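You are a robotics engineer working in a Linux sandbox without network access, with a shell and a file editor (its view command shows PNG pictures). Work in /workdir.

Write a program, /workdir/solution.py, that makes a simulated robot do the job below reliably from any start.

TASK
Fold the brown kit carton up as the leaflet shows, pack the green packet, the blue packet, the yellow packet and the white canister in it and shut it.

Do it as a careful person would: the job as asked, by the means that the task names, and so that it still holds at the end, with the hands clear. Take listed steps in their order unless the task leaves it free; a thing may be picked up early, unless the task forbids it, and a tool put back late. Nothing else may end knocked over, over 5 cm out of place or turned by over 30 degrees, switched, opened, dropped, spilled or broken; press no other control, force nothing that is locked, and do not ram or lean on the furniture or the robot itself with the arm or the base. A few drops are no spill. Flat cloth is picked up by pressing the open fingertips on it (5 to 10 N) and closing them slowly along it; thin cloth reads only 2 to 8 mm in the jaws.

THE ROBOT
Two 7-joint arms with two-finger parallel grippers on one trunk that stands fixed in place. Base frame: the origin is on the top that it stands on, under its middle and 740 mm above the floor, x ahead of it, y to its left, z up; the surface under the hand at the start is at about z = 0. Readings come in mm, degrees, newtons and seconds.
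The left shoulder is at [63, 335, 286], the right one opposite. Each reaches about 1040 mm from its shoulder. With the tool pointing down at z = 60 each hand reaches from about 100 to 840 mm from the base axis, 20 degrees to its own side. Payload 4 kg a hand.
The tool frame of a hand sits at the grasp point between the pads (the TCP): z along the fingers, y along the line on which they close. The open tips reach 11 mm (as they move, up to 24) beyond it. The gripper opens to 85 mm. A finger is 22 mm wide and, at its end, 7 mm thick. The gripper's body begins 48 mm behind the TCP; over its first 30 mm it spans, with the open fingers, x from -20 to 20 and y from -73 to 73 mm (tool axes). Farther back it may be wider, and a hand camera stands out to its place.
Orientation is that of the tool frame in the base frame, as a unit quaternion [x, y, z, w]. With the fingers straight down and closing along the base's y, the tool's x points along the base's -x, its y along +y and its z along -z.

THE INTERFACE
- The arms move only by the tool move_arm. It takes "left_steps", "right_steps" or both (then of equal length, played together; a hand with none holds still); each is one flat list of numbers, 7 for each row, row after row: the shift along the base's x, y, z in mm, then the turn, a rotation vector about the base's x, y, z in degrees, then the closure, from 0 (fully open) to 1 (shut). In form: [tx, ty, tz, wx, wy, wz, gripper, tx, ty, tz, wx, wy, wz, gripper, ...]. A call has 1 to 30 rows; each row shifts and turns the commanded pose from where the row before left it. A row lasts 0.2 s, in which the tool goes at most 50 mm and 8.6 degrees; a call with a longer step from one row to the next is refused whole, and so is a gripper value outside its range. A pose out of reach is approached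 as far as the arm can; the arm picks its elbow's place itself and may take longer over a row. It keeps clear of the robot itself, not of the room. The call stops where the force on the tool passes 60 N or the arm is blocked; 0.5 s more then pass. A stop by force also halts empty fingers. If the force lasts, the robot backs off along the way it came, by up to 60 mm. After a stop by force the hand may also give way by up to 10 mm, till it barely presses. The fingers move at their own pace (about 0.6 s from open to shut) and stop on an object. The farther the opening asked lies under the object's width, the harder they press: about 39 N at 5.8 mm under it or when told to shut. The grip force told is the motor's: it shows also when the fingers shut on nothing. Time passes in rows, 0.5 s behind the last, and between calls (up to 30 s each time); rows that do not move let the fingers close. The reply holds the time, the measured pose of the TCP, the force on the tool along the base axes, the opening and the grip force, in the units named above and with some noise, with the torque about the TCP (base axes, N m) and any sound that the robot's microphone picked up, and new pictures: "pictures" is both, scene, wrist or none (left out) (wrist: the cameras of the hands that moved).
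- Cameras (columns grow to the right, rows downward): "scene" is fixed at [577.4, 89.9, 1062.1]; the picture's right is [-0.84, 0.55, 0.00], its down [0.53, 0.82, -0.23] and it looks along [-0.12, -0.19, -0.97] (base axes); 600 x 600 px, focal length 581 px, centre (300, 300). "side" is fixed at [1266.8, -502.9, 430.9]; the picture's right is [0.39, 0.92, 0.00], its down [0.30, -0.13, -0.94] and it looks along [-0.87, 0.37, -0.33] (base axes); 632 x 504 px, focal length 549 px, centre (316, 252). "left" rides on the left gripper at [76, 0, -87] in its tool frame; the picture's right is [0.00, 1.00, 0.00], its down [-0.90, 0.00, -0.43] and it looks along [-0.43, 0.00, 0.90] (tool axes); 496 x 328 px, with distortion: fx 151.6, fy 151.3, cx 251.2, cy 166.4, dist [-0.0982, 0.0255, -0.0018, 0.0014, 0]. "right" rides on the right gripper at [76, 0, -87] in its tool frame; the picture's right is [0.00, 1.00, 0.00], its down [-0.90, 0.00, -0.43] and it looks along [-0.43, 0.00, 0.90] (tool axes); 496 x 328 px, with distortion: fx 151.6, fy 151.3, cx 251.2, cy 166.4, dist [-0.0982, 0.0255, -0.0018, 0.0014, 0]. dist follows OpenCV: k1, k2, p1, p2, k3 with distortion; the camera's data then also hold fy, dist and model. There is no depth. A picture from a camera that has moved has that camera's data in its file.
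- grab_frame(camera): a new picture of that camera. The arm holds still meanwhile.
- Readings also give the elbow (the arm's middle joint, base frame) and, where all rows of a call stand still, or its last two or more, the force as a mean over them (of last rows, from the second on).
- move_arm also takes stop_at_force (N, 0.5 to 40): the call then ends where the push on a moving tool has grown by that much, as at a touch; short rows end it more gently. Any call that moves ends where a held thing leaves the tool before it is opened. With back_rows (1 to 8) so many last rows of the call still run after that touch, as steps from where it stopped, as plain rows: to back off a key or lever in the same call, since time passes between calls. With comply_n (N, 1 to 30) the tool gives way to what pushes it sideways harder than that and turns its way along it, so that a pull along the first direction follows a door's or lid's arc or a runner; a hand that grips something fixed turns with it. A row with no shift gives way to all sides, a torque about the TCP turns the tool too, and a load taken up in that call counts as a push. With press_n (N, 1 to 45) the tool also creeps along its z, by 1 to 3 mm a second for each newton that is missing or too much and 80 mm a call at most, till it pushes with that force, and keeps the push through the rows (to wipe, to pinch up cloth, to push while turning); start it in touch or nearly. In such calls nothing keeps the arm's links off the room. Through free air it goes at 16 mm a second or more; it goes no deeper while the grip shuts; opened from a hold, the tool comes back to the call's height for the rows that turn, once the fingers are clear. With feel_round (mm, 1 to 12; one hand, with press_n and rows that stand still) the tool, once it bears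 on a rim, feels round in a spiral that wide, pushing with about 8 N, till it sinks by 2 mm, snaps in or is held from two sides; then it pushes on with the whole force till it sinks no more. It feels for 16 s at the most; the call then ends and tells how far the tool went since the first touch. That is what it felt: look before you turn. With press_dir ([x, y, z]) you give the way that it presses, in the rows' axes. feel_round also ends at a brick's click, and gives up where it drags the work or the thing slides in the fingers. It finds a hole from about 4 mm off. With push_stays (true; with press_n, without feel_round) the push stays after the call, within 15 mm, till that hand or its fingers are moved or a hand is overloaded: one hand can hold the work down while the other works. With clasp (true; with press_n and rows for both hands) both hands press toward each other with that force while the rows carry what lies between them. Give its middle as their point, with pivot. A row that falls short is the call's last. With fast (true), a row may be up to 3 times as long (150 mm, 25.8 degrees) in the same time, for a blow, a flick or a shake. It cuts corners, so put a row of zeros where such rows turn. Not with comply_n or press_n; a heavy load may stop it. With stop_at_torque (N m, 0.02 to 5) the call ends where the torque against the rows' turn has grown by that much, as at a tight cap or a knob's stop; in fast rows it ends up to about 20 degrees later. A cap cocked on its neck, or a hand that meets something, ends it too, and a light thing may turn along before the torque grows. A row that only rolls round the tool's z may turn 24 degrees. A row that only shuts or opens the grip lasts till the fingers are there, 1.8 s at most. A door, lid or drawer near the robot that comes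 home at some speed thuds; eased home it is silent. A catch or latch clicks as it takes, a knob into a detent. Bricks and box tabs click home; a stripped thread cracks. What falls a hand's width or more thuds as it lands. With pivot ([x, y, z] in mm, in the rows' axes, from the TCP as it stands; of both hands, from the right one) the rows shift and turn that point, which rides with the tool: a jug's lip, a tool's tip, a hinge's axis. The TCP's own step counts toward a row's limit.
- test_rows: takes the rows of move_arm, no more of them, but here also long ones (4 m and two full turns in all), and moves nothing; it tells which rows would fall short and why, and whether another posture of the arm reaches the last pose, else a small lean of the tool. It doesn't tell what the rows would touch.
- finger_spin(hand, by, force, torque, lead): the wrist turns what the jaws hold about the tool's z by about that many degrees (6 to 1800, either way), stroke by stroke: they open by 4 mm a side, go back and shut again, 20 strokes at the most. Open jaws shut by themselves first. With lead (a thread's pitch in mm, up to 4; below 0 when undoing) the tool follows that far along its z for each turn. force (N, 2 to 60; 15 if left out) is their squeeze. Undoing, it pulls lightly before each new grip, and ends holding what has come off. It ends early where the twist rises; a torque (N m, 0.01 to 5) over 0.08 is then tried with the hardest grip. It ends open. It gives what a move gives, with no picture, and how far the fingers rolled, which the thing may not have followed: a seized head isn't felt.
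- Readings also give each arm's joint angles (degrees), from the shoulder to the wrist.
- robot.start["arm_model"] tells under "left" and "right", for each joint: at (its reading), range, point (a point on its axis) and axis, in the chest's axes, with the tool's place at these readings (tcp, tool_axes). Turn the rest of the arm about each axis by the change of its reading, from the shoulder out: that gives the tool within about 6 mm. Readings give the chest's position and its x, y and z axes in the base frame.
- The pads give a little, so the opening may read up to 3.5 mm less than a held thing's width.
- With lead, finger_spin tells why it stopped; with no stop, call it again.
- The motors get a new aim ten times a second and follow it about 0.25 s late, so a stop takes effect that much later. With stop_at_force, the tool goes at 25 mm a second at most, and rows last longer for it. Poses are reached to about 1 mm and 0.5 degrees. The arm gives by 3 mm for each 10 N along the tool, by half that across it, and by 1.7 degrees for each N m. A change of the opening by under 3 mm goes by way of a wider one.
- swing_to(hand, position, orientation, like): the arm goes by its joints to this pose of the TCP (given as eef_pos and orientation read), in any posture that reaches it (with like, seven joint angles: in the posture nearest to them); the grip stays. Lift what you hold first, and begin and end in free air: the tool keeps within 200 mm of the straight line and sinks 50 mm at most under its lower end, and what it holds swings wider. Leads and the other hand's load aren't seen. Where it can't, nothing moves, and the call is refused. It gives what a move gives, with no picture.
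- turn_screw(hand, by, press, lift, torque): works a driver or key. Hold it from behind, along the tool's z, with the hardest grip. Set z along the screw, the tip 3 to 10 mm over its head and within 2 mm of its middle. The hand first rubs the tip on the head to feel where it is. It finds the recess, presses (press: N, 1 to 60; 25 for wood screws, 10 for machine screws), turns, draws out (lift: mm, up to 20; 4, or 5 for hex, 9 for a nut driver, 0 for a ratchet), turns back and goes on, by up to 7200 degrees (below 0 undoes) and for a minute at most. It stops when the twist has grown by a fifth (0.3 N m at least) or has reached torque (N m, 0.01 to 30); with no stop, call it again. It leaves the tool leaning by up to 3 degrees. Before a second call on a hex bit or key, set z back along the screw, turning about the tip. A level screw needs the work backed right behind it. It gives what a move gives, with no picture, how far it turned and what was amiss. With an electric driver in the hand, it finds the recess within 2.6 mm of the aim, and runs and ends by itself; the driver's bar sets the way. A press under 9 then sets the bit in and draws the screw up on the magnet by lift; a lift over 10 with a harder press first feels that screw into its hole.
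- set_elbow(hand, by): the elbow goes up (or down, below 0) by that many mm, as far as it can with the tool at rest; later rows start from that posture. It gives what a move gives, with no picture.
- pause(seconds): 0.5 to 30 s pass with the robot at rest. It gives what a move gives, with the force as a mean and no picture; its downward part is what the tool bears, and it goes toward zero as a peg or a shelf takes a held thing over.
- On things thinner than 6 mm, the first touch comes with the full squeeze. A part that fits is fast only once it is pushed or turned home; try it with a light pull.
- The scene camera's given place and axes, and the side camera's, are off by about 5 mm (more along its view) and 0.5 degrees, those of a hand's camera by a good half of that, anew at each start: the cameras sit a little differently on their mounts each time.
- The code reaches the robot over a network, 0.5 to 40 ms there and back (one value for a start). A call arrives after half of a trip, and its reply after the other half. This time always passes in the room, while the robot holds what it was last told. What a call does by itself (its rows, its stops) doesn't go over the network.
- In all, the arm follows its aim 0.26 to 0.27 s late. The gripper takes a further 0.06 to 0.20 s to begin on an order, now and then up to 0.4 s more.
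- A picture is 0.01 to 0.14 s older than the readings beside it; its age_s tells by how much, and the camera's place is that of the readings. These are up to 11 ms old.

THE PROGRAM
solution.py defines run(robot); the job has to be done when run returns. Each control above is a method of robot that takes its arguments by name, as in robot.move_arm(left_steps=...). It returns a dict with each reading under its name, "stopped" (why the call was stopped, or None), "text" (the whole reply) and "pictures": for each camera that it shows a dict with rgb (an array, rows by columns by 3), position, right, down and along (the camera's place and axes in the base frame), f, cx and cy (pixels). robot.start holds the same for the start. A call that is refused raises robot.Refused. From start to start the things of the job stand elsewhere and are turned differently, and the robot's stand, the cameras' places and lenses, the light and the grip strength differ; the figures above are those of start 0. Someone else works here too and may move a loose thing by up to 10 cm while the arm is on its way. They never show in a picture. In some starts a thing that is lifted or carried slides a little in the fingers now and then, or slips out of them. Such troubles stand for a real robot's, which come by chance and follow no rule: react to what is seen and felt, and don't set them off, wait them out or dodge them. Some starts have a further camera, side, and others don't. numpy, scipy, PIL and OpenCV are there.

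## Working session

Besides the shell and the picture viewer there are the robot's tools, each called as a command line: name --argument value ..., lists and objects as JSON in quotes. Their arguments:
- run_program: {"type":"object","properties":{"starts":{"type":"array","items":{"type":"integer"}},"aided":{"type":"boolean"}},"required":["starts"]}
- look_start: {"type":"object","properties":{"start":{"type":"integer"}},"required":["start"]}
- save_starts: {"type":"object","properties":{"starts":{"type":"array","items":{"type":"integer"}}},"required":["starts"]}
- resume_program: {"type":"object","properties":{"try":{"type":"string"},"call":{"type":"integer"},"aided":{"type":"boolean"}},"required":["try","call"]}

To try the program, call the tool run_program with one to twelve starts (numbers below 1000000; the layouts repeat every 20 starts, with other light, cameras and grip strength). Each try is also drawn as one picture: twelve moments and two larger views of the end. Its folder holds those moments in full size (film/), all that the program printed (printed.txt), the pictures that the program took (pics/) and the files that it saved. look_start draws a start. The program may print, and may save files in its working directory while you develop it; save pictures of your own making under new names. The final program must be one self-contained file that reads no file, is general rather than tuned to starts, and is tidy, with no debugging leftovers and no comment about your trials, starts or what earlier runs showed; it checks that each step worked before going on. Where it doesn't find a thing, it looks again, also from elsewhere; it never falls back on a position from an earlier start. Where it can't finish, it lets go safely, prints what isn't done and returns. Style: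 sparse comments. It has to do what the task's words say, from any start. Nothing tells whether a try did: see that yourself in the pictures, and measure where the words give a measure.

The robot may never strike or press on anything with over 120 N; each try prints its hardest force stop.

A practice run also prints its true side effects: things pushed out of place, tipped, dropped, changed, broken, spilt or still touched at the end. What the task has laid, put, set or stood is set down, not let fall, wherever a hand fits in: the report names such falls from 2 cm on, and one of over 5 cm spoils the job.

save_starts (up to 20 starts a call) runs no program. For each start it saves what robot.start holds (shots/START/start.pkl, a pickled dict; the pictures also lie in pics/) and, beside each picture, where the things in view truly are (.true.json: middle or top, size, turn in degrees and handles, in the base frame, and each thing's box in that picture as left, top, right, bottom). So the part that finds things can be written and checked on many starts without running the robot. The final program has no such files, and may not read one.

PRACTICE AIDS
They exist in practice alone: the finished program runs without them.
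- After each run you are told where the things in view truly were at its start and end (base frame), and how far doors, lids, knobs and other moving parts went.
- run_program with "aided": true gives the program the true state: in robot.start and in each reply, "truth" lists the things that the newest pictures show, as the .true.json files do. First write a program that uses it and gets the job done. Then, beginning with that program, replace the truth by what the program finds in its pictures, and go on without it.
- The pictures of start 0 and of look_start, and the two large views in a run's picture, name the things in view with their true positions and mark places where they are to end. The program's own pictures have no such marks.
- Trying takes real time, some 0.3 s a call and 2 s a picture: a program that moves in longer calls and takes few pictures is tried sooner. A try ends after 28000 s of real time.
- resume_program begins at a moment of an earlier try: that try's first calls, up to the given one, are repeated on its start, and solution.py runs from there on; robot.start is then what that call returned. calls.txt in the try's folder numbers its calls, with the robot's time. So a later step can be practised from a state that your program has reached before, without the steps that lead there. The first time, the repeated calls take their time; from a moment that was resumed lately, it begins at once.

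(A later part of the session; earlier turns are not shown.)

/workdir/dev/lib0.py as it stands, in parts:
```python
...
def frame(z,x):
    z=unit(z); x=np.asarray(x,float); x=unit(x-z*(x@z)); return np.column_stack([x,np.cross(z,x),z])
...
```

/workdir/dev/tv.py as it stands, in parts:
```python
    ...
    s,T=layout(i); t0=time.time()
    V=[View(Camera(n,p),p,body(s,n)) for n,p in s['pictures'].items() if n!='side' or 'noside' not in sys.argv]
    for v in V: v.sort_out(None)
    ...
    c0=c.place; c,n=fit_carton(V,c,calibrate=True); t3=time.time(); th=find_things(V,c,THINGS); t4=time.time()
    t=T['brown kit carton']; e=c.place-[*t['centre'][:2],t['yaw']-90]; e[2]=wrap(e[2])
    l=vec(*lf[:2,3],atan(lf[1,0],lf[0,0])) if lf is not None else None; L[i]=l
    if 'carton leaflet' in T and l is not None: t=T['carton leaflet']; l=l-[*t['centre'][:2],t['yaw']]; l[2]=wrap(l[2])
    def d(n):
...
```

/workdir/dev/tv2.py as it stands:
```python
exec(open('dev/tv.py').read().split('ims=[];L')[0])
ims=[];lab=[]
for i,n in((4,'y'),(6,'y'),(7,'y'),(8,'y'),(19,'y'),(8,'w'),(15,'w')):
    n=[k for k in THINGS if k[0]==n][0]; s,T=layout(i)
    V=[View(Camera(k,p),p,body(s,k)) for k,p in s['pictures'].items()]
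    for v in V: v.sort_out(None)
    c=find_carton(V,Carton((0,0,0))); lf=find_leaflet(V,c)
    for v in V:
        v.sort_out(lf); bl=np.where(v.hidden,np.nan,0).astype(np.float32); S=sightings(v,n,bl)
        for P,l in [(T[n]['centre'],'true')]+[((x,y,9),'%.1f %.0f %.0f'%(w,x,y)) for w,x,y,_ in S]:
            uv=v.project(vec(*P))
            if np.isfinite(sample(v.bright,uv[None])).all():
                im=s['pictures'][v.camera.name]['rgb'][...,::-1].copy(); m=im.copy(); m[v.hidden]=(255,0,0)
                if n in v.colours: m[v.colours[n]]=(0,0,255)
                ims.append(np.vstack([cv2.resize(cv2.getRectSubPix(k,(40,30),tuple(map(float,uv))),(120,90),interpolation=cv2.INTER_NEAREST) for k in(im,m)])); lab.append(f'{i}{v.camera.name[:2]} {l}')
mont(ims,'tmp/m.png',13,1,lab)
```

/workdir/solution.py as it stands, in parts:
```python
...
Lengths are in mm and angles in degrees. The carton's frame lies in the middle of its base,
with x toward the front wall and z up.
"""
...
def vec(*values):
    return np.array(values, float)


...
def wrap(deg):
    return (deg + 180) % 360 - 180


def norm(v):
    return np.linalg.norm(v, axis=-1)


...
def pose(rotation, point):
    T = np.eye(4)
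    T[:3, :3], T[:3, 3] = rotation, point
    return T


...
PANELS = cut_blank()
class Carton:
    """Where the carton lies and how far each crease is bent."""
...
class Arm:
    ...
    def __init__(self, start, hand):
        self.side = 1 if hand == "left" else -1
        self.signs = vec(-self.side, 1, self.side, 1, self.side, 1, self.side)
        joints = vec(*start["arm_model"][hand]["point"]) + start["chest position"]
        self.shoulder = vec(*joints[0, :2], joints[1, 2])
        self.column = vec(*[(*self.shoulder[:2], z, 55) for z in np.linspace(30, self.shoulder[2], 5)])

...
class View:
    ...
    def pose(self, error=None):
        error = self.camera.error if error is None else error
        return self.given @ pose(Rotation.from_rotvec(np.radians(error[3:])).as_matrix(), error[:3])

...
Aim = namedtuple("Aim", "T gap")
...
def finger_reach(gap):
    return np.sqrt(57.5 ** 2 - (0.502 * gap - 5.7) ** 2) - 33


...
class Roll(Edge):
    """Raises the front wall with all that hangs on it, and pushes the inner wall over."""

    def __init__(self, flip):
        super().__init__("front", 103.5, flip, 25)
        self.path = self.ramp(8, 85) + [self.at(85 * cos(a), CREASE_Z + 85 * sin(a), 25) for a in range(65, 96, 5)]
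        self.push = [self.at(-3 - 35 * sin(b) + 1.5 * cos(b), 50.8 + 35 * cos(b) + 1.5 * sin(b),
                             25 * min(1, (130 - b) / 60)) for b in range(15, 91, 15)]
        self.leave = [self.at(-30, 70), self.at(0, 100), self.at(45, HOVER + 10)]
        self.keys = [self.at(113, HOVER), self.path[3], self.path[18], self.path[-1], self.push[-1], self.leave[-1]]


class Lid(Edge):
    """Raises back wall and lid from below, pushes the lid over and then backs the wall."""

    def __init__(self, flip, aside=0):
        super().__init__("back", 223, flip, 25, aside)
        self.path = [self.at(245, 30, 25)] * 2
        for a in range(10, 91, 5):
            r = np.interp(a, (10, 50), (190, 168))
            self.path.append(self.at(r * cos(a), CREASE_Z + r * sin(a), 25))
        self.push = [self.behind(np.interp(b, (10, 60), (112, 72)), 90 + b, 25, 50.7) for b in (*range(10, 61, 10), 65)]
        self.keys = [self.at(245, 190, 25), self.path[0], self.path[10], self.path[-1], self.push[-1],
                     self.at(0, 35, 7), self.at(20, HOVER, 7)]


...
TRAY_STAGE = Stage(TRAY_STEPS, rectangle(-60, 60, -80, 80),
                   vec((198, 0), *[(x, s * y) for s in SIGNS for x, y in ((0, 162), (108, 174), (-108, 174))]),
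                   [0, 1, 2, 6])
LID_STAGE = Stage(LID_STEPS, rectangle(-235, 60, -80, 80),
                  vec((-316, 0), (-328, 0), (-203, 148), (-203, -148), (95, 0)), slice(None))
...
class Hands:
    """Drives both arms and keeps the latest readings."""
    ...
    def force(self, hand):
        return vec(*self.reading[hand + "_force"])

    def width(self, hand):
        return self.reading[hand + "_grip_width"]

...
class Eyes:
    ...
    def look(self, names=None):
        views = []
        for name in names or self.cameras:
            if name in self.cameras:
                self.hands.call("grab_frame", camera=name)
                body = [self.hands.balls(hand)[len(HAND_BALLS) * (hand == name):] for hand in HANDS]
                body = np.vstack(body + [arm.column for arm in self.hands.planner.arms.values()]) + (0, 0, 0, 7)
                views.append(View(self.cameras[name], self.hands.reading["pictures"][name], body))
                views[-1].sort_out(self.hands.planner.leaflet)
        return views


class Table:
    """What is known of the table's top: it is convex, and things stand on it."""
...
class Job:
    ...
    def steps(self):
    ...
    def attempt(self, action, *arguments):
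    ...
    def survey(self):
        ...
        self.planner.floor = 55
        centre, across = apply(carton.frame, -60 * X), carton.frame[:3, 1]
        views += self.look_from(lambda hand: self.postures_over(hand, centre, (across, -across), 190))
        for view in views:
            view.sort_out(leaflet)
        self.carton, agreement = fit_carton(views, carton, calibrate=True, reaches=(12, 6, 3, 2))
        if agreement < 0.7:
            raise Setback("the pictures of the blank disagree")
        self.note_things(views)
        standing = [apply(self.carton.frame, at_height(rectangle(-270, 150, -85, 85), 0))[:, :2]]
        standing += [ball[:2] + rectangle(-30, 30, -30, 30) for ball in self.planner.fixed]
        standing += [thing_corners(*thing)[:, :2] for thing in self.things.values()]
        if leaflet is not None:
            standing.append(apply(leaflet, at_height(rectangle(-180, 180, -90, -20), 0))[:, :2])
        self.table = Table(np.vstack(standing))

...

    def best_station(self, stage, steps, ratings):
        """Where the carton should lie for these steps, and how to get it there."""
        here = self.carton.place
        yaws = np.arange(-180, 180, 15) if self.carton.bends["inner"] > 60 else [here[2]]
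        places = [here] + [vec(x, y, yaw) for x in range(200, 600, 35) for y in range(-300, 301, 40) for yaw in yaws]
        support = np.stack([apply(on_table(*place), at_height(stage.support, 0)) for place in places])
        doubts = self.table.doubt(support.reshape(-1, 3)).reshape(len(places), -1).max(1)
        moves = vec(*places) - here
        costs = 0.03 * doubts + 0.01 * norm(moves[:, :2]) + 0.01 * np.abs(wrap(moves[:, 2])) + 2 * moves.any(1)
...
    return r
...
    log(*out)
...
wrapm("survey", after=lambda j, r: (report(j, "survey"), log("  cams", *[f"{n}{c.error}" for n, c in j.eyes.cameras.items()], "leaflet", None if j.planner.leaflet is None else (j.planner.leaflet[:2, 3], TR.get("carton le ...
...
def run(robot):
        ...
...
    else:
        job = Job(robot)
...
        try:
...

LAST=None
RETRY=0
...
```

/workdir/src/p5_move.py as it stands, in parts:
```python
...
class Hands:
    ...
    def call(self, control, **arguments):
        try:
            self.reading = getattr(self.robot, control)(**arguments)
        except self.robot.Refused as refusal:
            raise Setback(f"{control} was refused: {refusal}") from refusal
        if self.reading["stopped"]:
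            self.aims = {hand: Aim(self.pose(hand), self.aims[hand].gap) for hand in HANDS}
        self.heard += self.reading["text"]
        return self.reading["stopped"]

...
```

View /workdir/tmp/m.png

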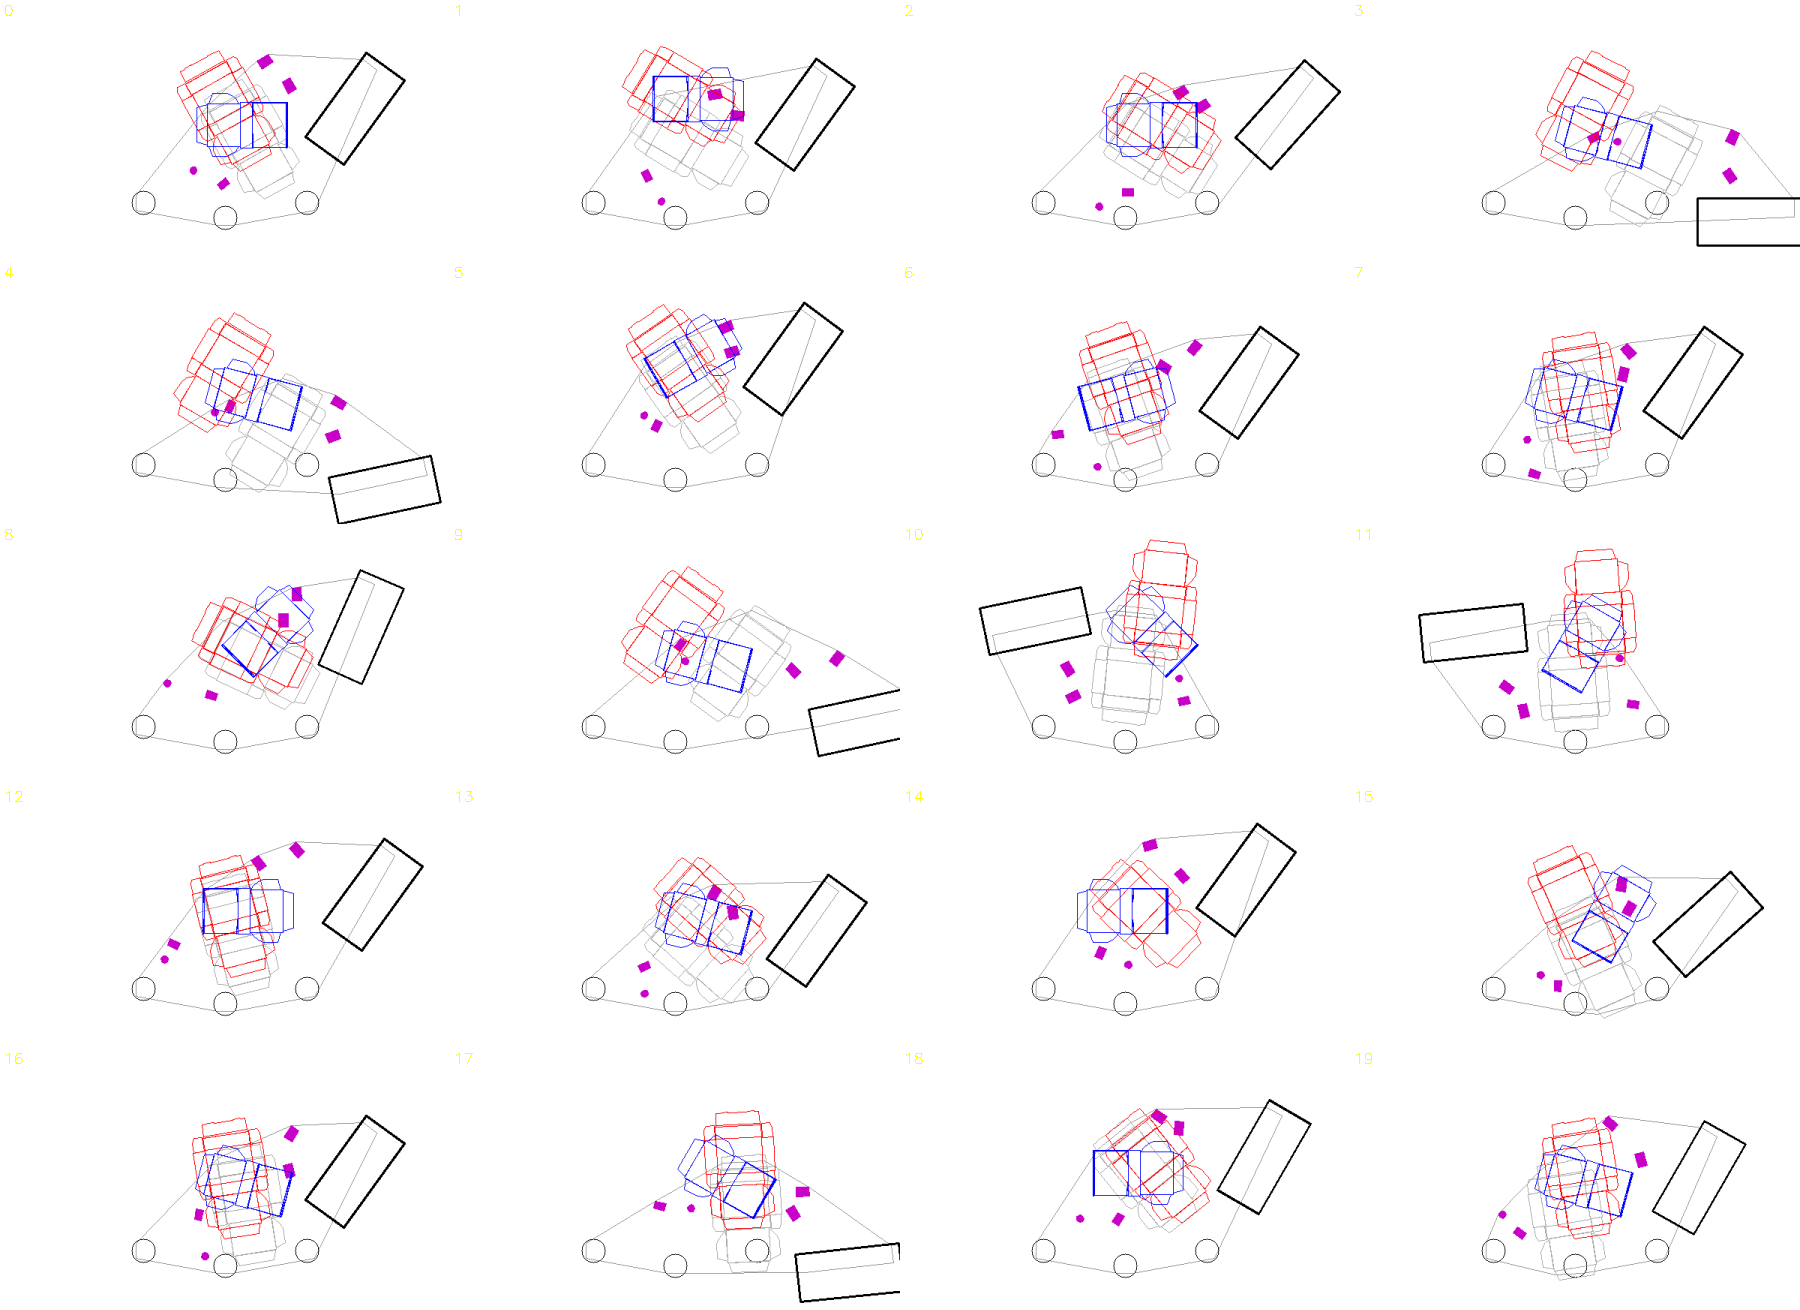

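```bash
cd /workdir; sed -i 's/find_blank(V)/find_carton(V,Carton((0,0,0)))/' dev/tv.py dev/tv2.py
cat > dev/dbg.py <<'E'


import pickle, base64, traceback, time
np.set_printoptions(precision=1, suppress=True, linewidth=200)
TRUE = {"base": "", "front": "front wall", "top": "wall top", "inner": "inner wall", "back": "back wall", "lid": "lid", "flap": "flap"}
for _s, _n in ((1, "right"), (-1, "left")):
    TRUE.update({("side", _s): _n + " side", ("wing", _s): _n + " lid wing", ("ear", 1, _s): _n + " front ear", ("ear", -1, _s): _n + " back ear"})
def ab(n): return n[:2] if isinstance(n, str) else n[0][0] + "".join("+-"[k < 0] for k in n[1:])
TR = {}; LOG = []; SHOWN = {}
def log(*a):
    LOG.append(" ".join(map(str, a))); open("log.txt", "a").write(LOG[-1] + "\n")
def tbend(n):
    t = TR.get(TRUE[n]) or next((v for k, v in TR.items() if n == "flap" and "flap" in k), None)
    return t and t.get("now")
_call = Hands.call
def call(self, control, **k):
    self.n = getattr(self, "n", 0) + 1
    try: r = _call(self, control, **k)
    except Setback as e: log("  REFUSED", e); raise
    TR.update({t["name"].replace("brown kit carton", "").strip(): t for t in self.reading.get("truth", [])})
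    extra = [l for l in self.reading["text"].split("\n") if l and control != "grab_frame" and not l.startswith(("time_s", "left_", "right_", "chest", "left joints", "right joints", "truth", "stops so"))]
    if extra: log("  !", self.n, control, str(extra)[:170])
    return r
Hands.call = call
_fit = fit_carton
def fit_carton(*a, **k):
    r = _fit(*a, **k); SHOWN["agree"] = r[1]; return r
def report(job, tag):
    c = job.carton; t = TR.get(""); out = [f"  {job.hands.n} {job.hands.reading['time_s']:.0f}s {tag} a{SHOWN.get('agree', 0):.2f}", c.place.round()]
    if t: out.append("err %s" % np.r_[(c.place[:2] - t["centre"][:2]) @ c.frame[:2, :2], wrap(c.place[2] - t["yaw"] + 90)])
    for n in list(PANELS)[1:]:
        tb = tbend(n); v = (c.bends[n], -999 if tb is None else tb)
        if np.abs(vec(*v) - SHOWN.get(n, (0, -999 if tb is None else 0))).max() > 2.5: SHOWN[n] = v; out.append(f"{ab(n)}={v[0]:.0f}" + ("" if tb is None else f"/{tb:.0f}"))
    log(*out)
def wrapm(name, before=None, after=None):
    f = getattr(Job, name)
    def g(self, *a, **k):
        if before: before(self, *a, **k)
        r = f(self, *a, **k)
        if after: after(self, r, *a, **k)
        return r
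    setattr(Job, name, g)
wrapm("look", after=lambda j, r, *a, **k: report(j, "look"))
wrapm("survey", after=lambda j, r: (report(j, "survey"), log("  cams", *[f"{n}{c.error}" for n, c in j.eyes.cameras.items()], "leaflet", None if j.planner.leaflet is None else (j.planner.leaflet[:2, 3], TR.get("carton leaflet", {}).get("centre")))))
def things(j, r, *a, **k):
    bad = [f"{n[0]}:{norm(p[:2] - TR[n]['centre'][:2]):.0f}/{wrap(2 * (p[2] - TR[n]['yaw'])) / 2 * (n[0] != 'w'):.0f}" for n, p in r.items() if n in TR]
    if bad or not TR: log("    things", *bad, *([f"{n[0]}{p.round()}" for n, p in r.items()] if not TR else []))
wrapm("note_things", after=things)
wrapm("best_station", after=lambda j, r, st, steps, R: log("  station", r[0], {ab(k[0]): round(v) for k, v in R.items() if k[1:] == tuple(r[0])}))
wrapm("carry", before=lambda j, n, t, *a: log("  carry", n, j.things[n][1], vec(*t[0])))
wrapm("engage", after=lambda j, r, n: log("  engage", r[0], r[2], type(r[1]).__name__, "F", j.hands.force(r[0]).round()))
def did(j, r, hand, path, **k):
    C = j.carton.frame; T = np.linalg.inv(C) @ j.hands.pose(hand)
    log("      do", j.hands.n, hand[0], (T[:3, 3] + finger_reach(max(0, j.hands.width(hand))) * T[:3, 2]).round(1), "F", (j.hands.force(hand) @ C[:3, :3]).round(), "w%.1f" % j.hands.width(hand))
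wrapm("do", after=did)
_learn = Table.learn
def learn(self, spot, there): log("  probe", spot, there); _learn(self, spot, there)
Table.learn = learn
_print = print
def print(*a): log("PRINT", *a); _print(*a)

def snapshot(job, i):
    j = job
    return dict(i=i, t=j.hands.reading["time_s"], n=getattr(j.hands, "n", 0), aims={h: tuple(a) for h, a in j.hands.aims.items()}, carton=j.carton and (j.carton.place, j.carton.bends),
                table=j.table and (j.table.known, j.table.brinks), stage=j.stage and j.stage is TRAY_STAGE, things=dict(j.things), packed=list(j.packed), parked=set(j.parked),
                leaflet=j.planner.leaflet, cams={n: (c.error, c.cast) for n, c in j.eyes.cameras.items()})
def run(robot):
    hist, first = [], 0
    if RESUME:
        now = dict(robot.start); start = dict(RESUME["start"], **{k: v for k, v in now.items() if k != "pictures"})
        for p in start["pictures"].values(): p["rgb"] = np.full(p.pop("shape"), 120, np.uint8)
        class R:
            def __getattr__(s, k): return start if k == "start" else getattr(robot, k)
        job = j = Job(R()); k = min(RESUME["hist"], key=lambda k: abs(k["t"] - now["time_s"])); first = k["i"]; hist = RESUME["hist"][:first]
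        log("resumed", k["t"], now["time_s"]); j.hands.n = k["n"]
        j.hands.aims = {h: Aim(*a) for h, a in k["aims"].items()}; j.carton = Carton(*k["carton"]); j.table = Table(k["table"][0]); j.table.brinks = k["table"][1]
        j.stage = {None: None, True: TRAY_STAGE, False: LID_STAGE}[k["stage"]]; j.things, j.packed, j.parked = k["things"], k["packed"], k["parked"]
        j.planner.leaflet, j.planner.floor = k["leaflet"], 55
        for n, (e, c) in k["cams"].items(): j.eyes.cameras[n].error, j.eyes.cameras[n].cast = e, c
        keep = RESUME_START
    else:
        job = Job(robot)
        keep = {k: robot.start[k] for k in ("arm_model", "chest position")}
        keep["pictures"] = {n: dict({k: v for k, v in p.items() if k != "rgb"}, shape=p["rgb"].shape) for n, p in robot.start["pictures"].items()}
    t0 = time.time()
    for i, (title, action, *args) in list(enumerate(job.steps()))[first:LAST]:
        hist.append(snapshot(job, i)); pickle.dump(dict(start=keep, hist=hist), open("state.pkl", "wb"))
        log(f"STEP {i} call {hist[-1]['n']} t={hist[-1]['t']:.0f} real={time.time() - t0:.0f}", title, *args)
        try:
            job.attempt(action, *args) if RETRY else action(*args)
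        except (GiveUp, Setback) as e:
            print("FAILED", i, title, args, repr(e)); return
        except Exception:
            print("CRASH", i, title, traceback.format_exc()[-900:]); return
    hist.append(snapshot(job, i + 1)); pickle.dump(dict(start=keep, hist=hist), open("state.pkl", "wb"))
    print("END call", job.hands.n, "real %.0f" % (time.time() - t0), *[f"{ab(n)}={tbend(n):.0f}" for n in list(PANELS)[1:] if tbend(n) is not None])
E
cat > dev/mk.py <<'E'
import sys,glob,base64,os
o=dict(a.split('=') for a in sys.argv[1:] if '=' in a)
src=''.join(open(f).read() for f in sorted(glob.glob('/workdir/src/p*.py')))
if 'final' not in sys.argv:
    src+=open('/workdir/dev/dbg.py').read()+f"\nLAST={o.get('last')}\nRETRY={o.get('retry',1)}\nRESUME=None\n"
    if 'res' in o:
        b=[open(glob.glob(f'/workdir/runs/{int(r):03d}_*')[0]+'/state.pkl','rb').read() for r in o['res'].split(',')]
        src+="_R=%r\n"%[base64.b64encode(x) for x in b]
        src+='''_run=run
def run(robot):
    global RESUME, RESUME_START
    pick=min(_R,key=lambda b:min(abs(k["t"]-robot.start["time_s"]) for k in pickle.loads(base64.b64decode(b))["hist"]))
    RESUME=pickle.loads(base64.b64decode(pick)); RESUME_START=pickle.loads(base64.b64decode(pick))["start"]
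    _run(robot)
'''
    if 'x' in o: src+=open(f"/workdir/dev/{o['x']}.py").read()
open('/workdir/solution.py','w').write(src); compile(src,'s','exec'); print(src.count('\n'),'lines')
E
python3 dev/mk.py retry=0; python3 -m pyflakes solution.py 2>&1 | head
```

```text
1853 lines
python3.13: No module named pyflakes
```

run_program --starts '[18]' --aided true

```text
start 18: the program ran to its end; ended at 22 s after 6 calls; force stops 0; side effects: none; picture: runs/043_start18/film.png
truly, at the start (base frame, mm): brown kit carton middle [407.0, -48.0, 2.0], turned 129.0 degrees; green packet middle [557.0, -217.0, 9.0], turned 176.0 degrees; brown kit carton inside top [405.0, -49.0, 3.0], turned 129.0 degrees; blue packet middle [603.0, -136.0, 9.0], turned -126.0 degrees; yellow packet middle [189.0, 29.0, 9.0], turned -33.0 degrees; white canister middle [191.0, 183.0, 9.0], turned 89.0 degrees; brown kit carton left back ear middle [405.0, -198.0, 2.0], turned to 0.0 degrees (shut 90.0, open 0.0); brown kit carton left side middle [480.0, -138.0, 2.0], turned to 0.0 degrees (shut 90.0, open 0.0); brown kit carton left lid wing middle [325.0, -249.0, 2.0], turned to 0.0 degrees (shut 90.0, open 0.0); brown kit carton right front ear middle [410.0, 104.0, 2.0], turned to -0.0 degrees (shut 90.0, open 0.0); brown kit carton left front ear middle [555.0, -77.0, 2.0], turned to -0.0 degrees (shut 90.0, open 0.0); brown kit carton back wall middle [332.0, -108.0, 2.0], turned to -0.0 degrees (shut 90.0, open 0.0); brown kit carton inner wall middle [525.0, 48.0, 2.0], turned to -0.0 degrees (shut 90.0, open 0.0); brown kit carton wall top middle [503.0, 30.0, 2.0], turned to -0.0 degrees (shut 90.0, open 0.0); brown kit carton front wall middle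 [482.0, 13.0, 2.0], turned to -0.0 degrees (shut 90.0, open 0.0); brown kit carton right side middle [334.0, 43.0, 2.0], turned to 0.0 degrees (shut 90.0, open 0.0)
truly, at the end (base frame, mm): brown kit carton middle [407.0, -48.0, 2.0], turned 129.0 degrees; green packet middle [557.0, -217.0, 9.0], turned 176.0 degrees; brown kit carton inside top [405.0, -49.0, 3.0], turned 129.0 degrees; blue packet middle [603.0, -136.0, 9.0], turned -126.0 degrees; yellow packet middle [189.0, 29.0, 9.0], turned -33.0 degrees; white canister middle [191.0, 183.0, 9.0], turned 89.0 degrees; carton leaflet middle [439.0, -549.0, 133.0], turned 152.0 degrees
truly, parts that move: brown kit carton left back ear turns from 90 (shut) to 0 (open) degrees: 0 at the start, 0 to 0 on the way, 0 at the end; brown kit carton left side turns from 90 (shut) to 0 (open) degrees: 0 at the start, 0 to 0 on the way, 0 at the end; brown kit carton left lid wing turns from 90 (shut) to 0 (open) degrees: 0 at the start, 0 to 0 on the way, 0 at the end; brown kit carton right front ear turns from 90 (shut) to 0 (open) degrees: -0 at the start, -0 to -0 on the way, -0 at the end; brown kit carton left front ear turns from 90 (shut) to 0 (open) degrees: -0 at the start, -0 to -0 on the way, -0 at the end; brown kit carton back wall turns from 90 (shut) to 0 (open) degrees: -0 at the start, -0 to -0 on the way, -0 at the end; brown kit carton inner wall turns from 90 (shut) to 0 (open) degrees: -0 at the start, -0 to -0 on the way, -0 at the end; brown kit carton wall top turns from 90 (shut) to 0 (open) degrees: -0 at the start, -0 to -0 on the way, -0 at the end
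CRASH 0 finding the things Traceback (most recent call last):
  File "solution.py", line 1843, in run
    job.attempt(action, *args) if RETRY else action(*args)
                                             ~~~~~~^^^^^^^
  File "solution.py", line 1792, in g
    r = f(self, *a, **k)
  File "solution.py", line 1241, in survey
    views = self.eyes.look()
  File "solution.py", line 1065, in look
    body = [self.hands.balls(hand)[len(HAND_BALLS) * (hand == name):] for hand in HANDS]
            ~~~~~~~~~~~~~~~~^^^^^^
  File "solution.py", line 978, in balls
    T = self.pose(hand)
  File "solution.py", line 966, in pose
    return pose(Rotation.from_quat(self.reading[hand + "_orientation"]).as_matrix(), self.reading[hand + "_eef_pos"])
                                   ~~~~~~~~~~~~^^^^^^^^^^^^^^^^^^^^^^^
KeyError: 'left_orientation'
```

```bash
cd /workdir; python3 - <<'E'
s=open('src/p5_move.py').read()
s=s.replace('''            self.reading = getattr(self.robot, control)(**arguments)
''','''            self.reading = {**self.reading, "stopped": None, **getattr(self.robot, control)(**arguments)}
''')
open('src/p5_move.py','w').write(s)
E
wc -l src/*; python3 dev/mk.py retry=0
cat > dev/lg.sh <<'E'
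#!/bin/bash
# lg.sh run [grep -v pattern] [tail]
d=$(ls -d /workdir/runs/$(printf %03d $1)_*); grep -Ev "${2:-      do}" $d/log.txt | cut -c1-190 | tail -${3:-70}
E
chmod +x dev/lg.sh
```

```text
  185 src/p1_geo.py
  163 src/p2_arm.py
  361 src/p3_see.py
  224 src/p4_paths.py
  158 src/p5_move.py
  662 src/p6_job.py
 1753 total
1853 lines
```

run_program --starts '[18]' --aided true

```text
start 18: the program ran to its end; ended at 139 s after 63 calls; force stops 0; side effects: none; picture: runs/044_start18/film.png
truly, at the start (base frame, mm): brown kit carton middle [407.0, -48.0, 2.0], turned 129.0 degrees; green packet middle [557.0, -217.0, 9.0], turned 176.0 degrees; brown kit carton inside top [405.0, -49.0, 3.0], turned 129.0 degrees; blue packet middle [603.0, -136.0, 9.0], turned -126.0 degrees; yellow packet middle [189.0, 29.0, 9.0], turned -33.0 degrees; white canister middle [191.0, 183.0, 9.0], turned 89.0 degrees; brown kit carton left back ear middle [405.0, -198.0, 2.0], turned to 0.0 degrees (shut 90.0, open 0.0); brown kit carton left side middle [480.0, -138.0, 2.0], turned to 0.0 degrees (shut 90.0, open 0.0); brown kit carton left lid wing middle [325.0, -249.0, 2.0], turned to 0.0 degrees (shut 90.0, open 0.0); brown kit carton right front ear middle [410.0, 104.0, 2.0], turned to -0.0 degrees (shut 90.0, open 0.0); brown kit carton left front ear middle [555.0, -77.0, 2.0], turned to -0.0 degrees (shut 90.0, open 0.0); brown kit carton back wall middle [332.0, -108.0, 2.0], turned to -0.0 degrees (shut 90.0, open 0.0); brown kit carton inner wall middle [525.0, 48.0, 2.0], turned to -0.0 degrees (shut 90.0, open 0.0); brown kit carton wall top middle [503.0, 30.0, 2.0], turned to -0.0 degrees (shut 90.0, open 0.0); brown kit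 carton front wall middle [482.0, 13.0, 2.0], turned to -0.0 degrees (shut 90.0, open 0.0); brown kit carton right side middle [334.0, 43.0, 2.0], turned to 0.0 degrees (shut 90.0, open 0.0)
truly, at the end (base frame, mm): brown kit carton middle [407.0, -48.0, 2.0], turned 129.0 degrees; green packet middle [599.0, -299.0, 9.0], turned 176.0 degrees; brown kit carton inside top [405.0, -49.0, 3.0], turned 129.0 degrees; blue packet middle [606.0, -138.0, 9.0], turned -124.0 degrees; yellow packet middle [189.0, 29.0, 9.0], turned -33.0 degrees; white canister middle [191.0, 183.0, 9.0], turned 89.0 degrees; carton leaflet middle [439.0, -549.0, 133.0], turned 152.0 degrees; brown kit carton left back ear middle [405.0, -198.0, 2.0], turned to 0.0 degrees (shut 90.0, open 0.0); brown kit carton left lid wing middle [325.0, -249.0, 2.0], turned to 0.0 degrees (shut 90.0, open 0.0); brown kit carton left side middle [480.0, -138.0, 2.0], turned to 0.0 degrees (shut 90.0, open 0.0); brown kit carton left front ear middle [555.0, -77.0, 2.0], turned to -0.0 degrees (shut 90.0, open 0.0); brown kit carton back wall middle [332.0, -108.0, 2.0], turned to -0.0 degrees (shut 90.0, open 0.0); brown kit carton lid middle [261.0, -165.0, 2.0], turned to -0.0 degrees (shut 90.0, open 0.0); brown kit carton lid flap middle [194.0, -220.0, 2.0], turned to 0.0 degrees (shut 90.0, open 0.0); brown kit carton front wall middle [482.0, 13.0, 2.0], turned to -0.0 degrees (shut 90.0, open 0.0); brown kit carton wall top middle [503.0, 30.0, 2.0], turned to -0.0 degrees (shut 90.0, open 0.0)
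truly, parts that move: brown kit carton left back ear turns from 90 (shut) to 0 (open) degrees: 0 at the start, 0 to 0 on the way, 0 at the end; brown kit carton left side turns from 90 (shut) to 0 (open) degrees: 0 at the start, 0 to 0 on the way, 0 at the end; brown kit carton left lid wing turns from 90 (shut) to 0 (open) degrees: 0 at the start, 0 to 0 on the way, 0 at the end; brown kit carton right front ear turns from 90 (shut) to 0 (open) degrees: -0 at the start, -0 to -0 on the way, -0 at the end; brown kit carton left front ear turns from 90 (shut) to 0 (open) degrees: -0 at the start, -0 to -0 on the way, -0 at the end; brown kit carton back wall turns from 90 (shut) to 0 (open) degrees: -0 at the start, -0 to -0 on the way, -0 at the end; brown kit carton inner wall turns from 90 (shut) to 0 (open) degrees: -0 at the start, -0 to -0 on the way, -0 at the end; brown kit carton wall top turns from 90 (shut) to 0 (open) degrees: -0 at the start, -0 to -0 on the way, -0 at the end
FAILED 1 folding the sides [('side', 1), 10, 79] Setback('the blue packet slipped out')
```

```bash
cd /workdir; dev/lg.sh 44; tail -8 runs/044*/calls.txt | cut -c1-250
```

```text
STEP 0 call 0 t=0 real=0 finding the things
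    things g:1/-0 b:1/1 y:1/0 w:1/-0
  33 90s survey a0.98 [406. -48.  39.] err [-0.4  0.9 -0.1]
  cams scene[ 1.4  1.5 -7.9  0.  -0.2  0.3] right[-1.2 -0.5 -6.2 -0.1 -0.1 -0.1] left[ 0.3 -0.3 -3.1 -0.3  0.1 -0.3] side[ 4.4 -0.5 -4.8 -0.   0.2 -0.1] leaflet (array([ 440., -560.]), [439.
STEP 1 call 33 t=90 real=54 folding the sides ('side', 1) 10 79
  station [ 445.  -100.    38.9] {'fr': 25, 's+': 21, 'in': 22, 's-': 26, 'e++': 28, 'e-+': 27, 'e+-': 26, 'e--': 26}
  carry green packet [ 557.4 -217.5   -4.1] [ 600.  -300.    -4.1]
  39 101s look a0.99 [406. -48.  39.] err [-0.6  0.9 -0.1]
    things g:2/0 b:1/2 y:1/1 w:1/-0
  ! 45 move_arm ["stopped in row 2 (right hand): the force on the tool changed by as much as was asked; the commanded pose now lies on the row's line, as far along as the tool got"]
  52 121s look a0.99 [406. -48.  39.] err [-0.5  0.9 -0.1]
    things g:1/1 b:1/2 y:1/1 w:1/-0
  carry blue packet [ 602.8 -136.6   55.8] [ 525.  -375.    55.8]
  58 128s look a0.97 [406. -48.  39.] err [-0.5  0.8 -0.2]
    things g:1/-0 b:2/2 y:1/1 w:1/-0
  ! 62 move_arm ['stopped in row 7 (right hand): the held thing left the tool; the commanded pose is now the measured one']
PRINT FAILED 1 folding the sides [('side', 1), 10, 79] Setback('the blue packet slipped out')
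56 128.4 s grab_frame
57 128.5 s grab_frame
58 128.5 s grab_frame
59 130.9 s move_arm
60 132.9 s move_arm
61 134.7 s move_arm
62 136.6 s move_arm
63 139.3 s move_arm
```

```bash
cd /workdir; python3 dev/mk.py
```

```text
1853 lines
```

run_program --starts '[18]' --aided true

```text
start 18: the program ran to its end; ended at 642 s after 335 calls; force stops 0; side effects: none; picture: runs/045_start18/film.png
truly, at the start (base frame, mm): brown kit carton middle [407.0, -48.0, 2.0], turned 129.0 degrees; green packet middle [557.0, -217.0, 9.0], turned 176.0 degrees; brown kit carton inside top [405.0, -49.0, 3.0], turned 129.0 degrees; blue packet middle [603.0, -136.0, 9.0], turned -126.0 degrees; yellow packet middle [189.0, 29.0, 9.0], turned -33.0 degrees; white canister middle [191.0, 183.0, 9.0], turned 89.0 degrees; brown kit carton left back ear middle [405.0, -198.0, 2.0], turned to 0.0 degrees (shut 90.0, open 0.0); brown kit carton left side middle [480.0, -138.0, 2.0], turned to 0.0 degrees (shut 90.0, open 0.0); brown kit carton left lid wing middle [325.0, -249.0, 2.0], turned to 0.0 degrees (shut 90.0, open 0.0); brown kit carton right front ear middle [410.0, 104.0, 2.0], turned to -0.0 degrees (shut 90.0, open 0.0); brown kit carton left front ear middle [555.0, -77.0, 2.0], turned to -0.0 degrees (shut 90.0, open 0.0); brown kit carton back wall middle [332.0, -108.0, 2.0], turned to -0.0 degrees (shut 90.0, open 0.0); brown kit carton inner wall middle [525.0, 48.0, 2.0], turned to -0.0 degrees (shut 90.0, open 0.0); brown kit carton wall top middle [503.0, 30.0, 2.0], turned to -0.0 degrees (shut 90.0, open 0.0); brown kit carton front wall middle [482.0, 13.0, 2.0], turned to -0.0 degrees (shut 90.0, open 0.0); brown kit carton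 right side middle [334.0, 43.0, 2.0], turned to 0.0 degrees (shut 90.0, open 0.0)
truly, at the end (base frame, mm): brown kit carton middle [665.0, 164.0, -682.0], turned 103.0 degrees; green packet middle [598.0, -300.0, 9.0], turned 176.0 degrees; brown kit carton inside top [667.0, 165.0, -684.0], turned 103.0 degrees; blue packet middle [527.0, -373.0, 9.0], turned -124.0 degrees; yellow packet middle [189.0, 29.0, 9.0], turned -33.0 degrees; white canister middle [191.0, 183.0, 9.0], turned 89.0 degrees; carton leaflet middle [439.0, -549.0, 133.0], turned 152.0 degrees
truly, parts that move: brown kit carton left back ear turns from 90 (shut) to 0 (open) degrees: 0 at the start, -13.5 to 152.1 on the way, 87 at the end; brown kit carton left side turns from 90 (shut) to 0 (open) degrees: 0 at the start, 0 to 141.1 on the way, 88.1 at the end; brown kit carton left lid wing turns from 90 (shut) to 0 (open) degrees: 0 at the start, 0 to 0 on the way, 0 at the end; brown kit carton right front ear turns from 90 (shut) to 0 (open) degrees: -0 at the start, -13.6 to 152.5 on the way, 89.6 at the end; brown kit carton left front ear turns from 90 (shut) to 0 (open) degrees: -0 at the start, -13.6 to 154.6 on the way, 89.3 at the end; brown kit carton back wall turns from 90 (shut) to 0 (open) degrees: -0 at the start, -0.7 to 1.2 on the way, 1.2 at the end; brown kit carton inner wall turns from 90 (shut) to 0 (open) degrees: -0 at the start, -1.6 to 111.3 on the way, 86.3 at the end; brown kit carton wall top turns from 90 (shut) to 0 (open) degrees: -0 at the start, -0 to 98.3 on the way, 59.1 at the end
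Setback: the tabs did not go home
Setback: the carton is not as expected
Setback: the carton is not as expected
Setback: the carton is not as expected
FAILED 8 locking the front wall [] GiveUp('the carton is not as expected')
```

```bash
cd /workdir; dev/lg.sh 45 "      do|things|force on the tool" 100
```

```text
  33 90s survey a0.98 [406. -48.  39.] err [-0.4  0.8 -0.1]
  cams scene[ 1.2  1.5 -7.9  0.  -0.2  0.3] right[-1.7 -0.7 -6.6 -0.2 -0.1 -0. ] left[ 0.2 -0.6 -3.1 -0.3  0.1 -0.3] side[ 4.7 -0.9 -5.3 -0.   0.2 -0.1] leaflet (array([ 440., -560.]), [439.
STEP 1 call 33 t=90 real=60 folding the sides ('side', 1) 10 79
  station [ 445.  -100.    38.9] {'fr': 25, 's+': 21, 'in': 22, 's-': 26, 'e++': 28, 'e-+': 27, 'e+-': 26, 'e--': 26}
  carry green packet [ 557.4 -217.6   -4. ] [ 600. -300.   -4.]
  39 101s look a0.98 [406. -48.  39.] err [-0.6  1.  -0.1]
  52 121s look a0.99 [406. -48.  39.] err [-0.4  0.7 -0.2]
  carry blue packet [ 602.8 -136.8   56. ] [ 525. -375.   56.]
  58 128s look a0.96 [406. -48.  39.] err [-0.6  0.8 -0.2]
  71 150s look a0.99 [406. -48.  39.] err [-0.5  0.8 -0.1]
  78 158s look a0.98 [406. -48.  39.] err [-0.4  0.6 -0.2]
  86 169s look a0.99 [436. -87.  37.] err [-1.  -0.1 -0.3]
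  89 174s look a0.95 [436. -87.  37.] err [-1.1 -0.  -0.2]
  97 189s look a0.97 [437. -86.  37.] err [-0.6 -0.1 -0.3]
  engage right left Press F [-6. -4. 33.]
  105 197s look a0.94 [439. -88.  37.] err [-1.   0.7  0.1] s+=8/6
  117 232s look a0.99 [439. -88.  37.] err [-0.1  0.6  0.1] s+=85/84
STEP 2 call 117 t=232 real=200 folding the sides ('side', -1) 10 79
  121 242s look a0.97 [438. -88.  37.] err [-0.2  0.6  0. ]
  127 250s look a0.97 [439. -88.  37.] err [-0.8  1.1  0.2]
  engage left right Press F [-6.  5. 32.]
  135 258s look a0.96 [439. -88.  37.] err [-0.8  0.3 -0. ] s-=14/11
  147 293s look a0.97 [440. -89.  37.] err [-0.6 -0.5 -0.1] s-=85/84
STEP 3 call 147 t=293 real=275 folding the ears ('ear', 1, 1)
  150 298s look a0.97 [439. -89.  37.] err [-0.9 -0.1  0. ]
  157 308s look a0.98 [440. -88.  37.] err [-0.   0.3  0.1]
  engage right left Press F [-8. -5. 30.]
  168 331s look a0.98 [441. -88.  37.] err [ 0.1 -0.3 -0.1] e++=90/88
STEP 4 call 168 t=331 real=321 folding the ears ('ear', 1, -1)
  173 343s look a0.99 [441. -88.  37.] err [-0.1  0.1 -0.1]
  180 351s look a0.95 [441. -89.  37.] err [-0.3 -0.4 -0.1]
  engage left right Press F [-3.  5. 33.]
  191 378s look a0.99 [441. -88.  37.] err [-0.6 -0.3  0. ] e+-=88/90
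STEP 5 call 191 t=378 real=361 folding the ears ('ear', -1, 1)
  195 385s look a0.99 [440. -87.  37.] err [-0.8  0.1  0.2]
  203 398s look a0.98 [441. -87.  37.] err [-0.8  0.6  0.2] e++=87/88
  engage right left Press F [-9. -1. 32.]
  ! 204 move_arm ['stopped in row 26 (left hand): the held thing left the tool; the commanded pose is now the measured one']
  215 422s look a0.98 [443. -87.  37.] err [-0.9 -0.3 -0. ] e-+=89/88
STEP 6 call 215 t=422 real=403 folding the ears ('ear', -1, -1)
  220 435s look a0.98 [443. -87.  37.] err [-1.2  0.1 -0. ]
  227 443s look a0.98 [443. -87.  37.] err [-0.7  0.2 -0. ]
  engage left right Press F [-3.  4. 32.]
  238 468s look a0.99 [443. -86.  37.] err [-0.2 -0.   0.1] e--=89/88
STEP 7 call 238 t=468 real=443 raising the front wall
  242 477s look a0.95 [442. -86.  37.] err [-0.3  0.7  0.2]
  249 485s look a0.97 [443. -85.  37.] err [-1.2  0.6  0.2]
  engage right left Press F [-7. -4. 40.]
  262 502s look a0.91 [443. -85.  37.] err [-0.8  0.6  0.3] to=0/5
  276 532s look a0.98 [444. -86.  37.] err [-0.3 -0.9 -0.1] fr=53/52 to=9/37 in=31/1
STEP 8 call 276 t=532 real=511 locking the front wall
  279 540s look a0.89 [443. -85.  37.] err [-0.8  0.4  0.1]
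  287 550s look a0.94 [443. -85.  37.] err [-0.6  0.5  0.2] to=18/37 in=24/1
  engage right left Press F [-6. -6. 38.]
  ! 293 move_arm ['stopped in row 5 (left hand): the held thing left the tool; the commanded pose is now the measured one']
PRINT Setback: the tabs did not go home
  303 583s look a0.69 [447. -84.  37.] err [-0.7  1.3  0.1] fr=52/89 to=18/71 in=24/103 s+=90/88 e-+=91/87 s-=88/88
  311 593s look a0.72 [447. -85.  37.] err [-0.7  1.1  0.1] fr=66/89 e-+=96/87 e--=72/87
  engage right left Press F [-5. -5. 38.]
  ! 322 swing_to ['heard: thud']
PRINT Setback: the carton is not as expected
PRINT Setback: the carton is not as expected
PRINT Setback: the carton is not as expected
PRINT FAILED 8 locking the front wall [] GiveUp('the carton is not as expected')
```

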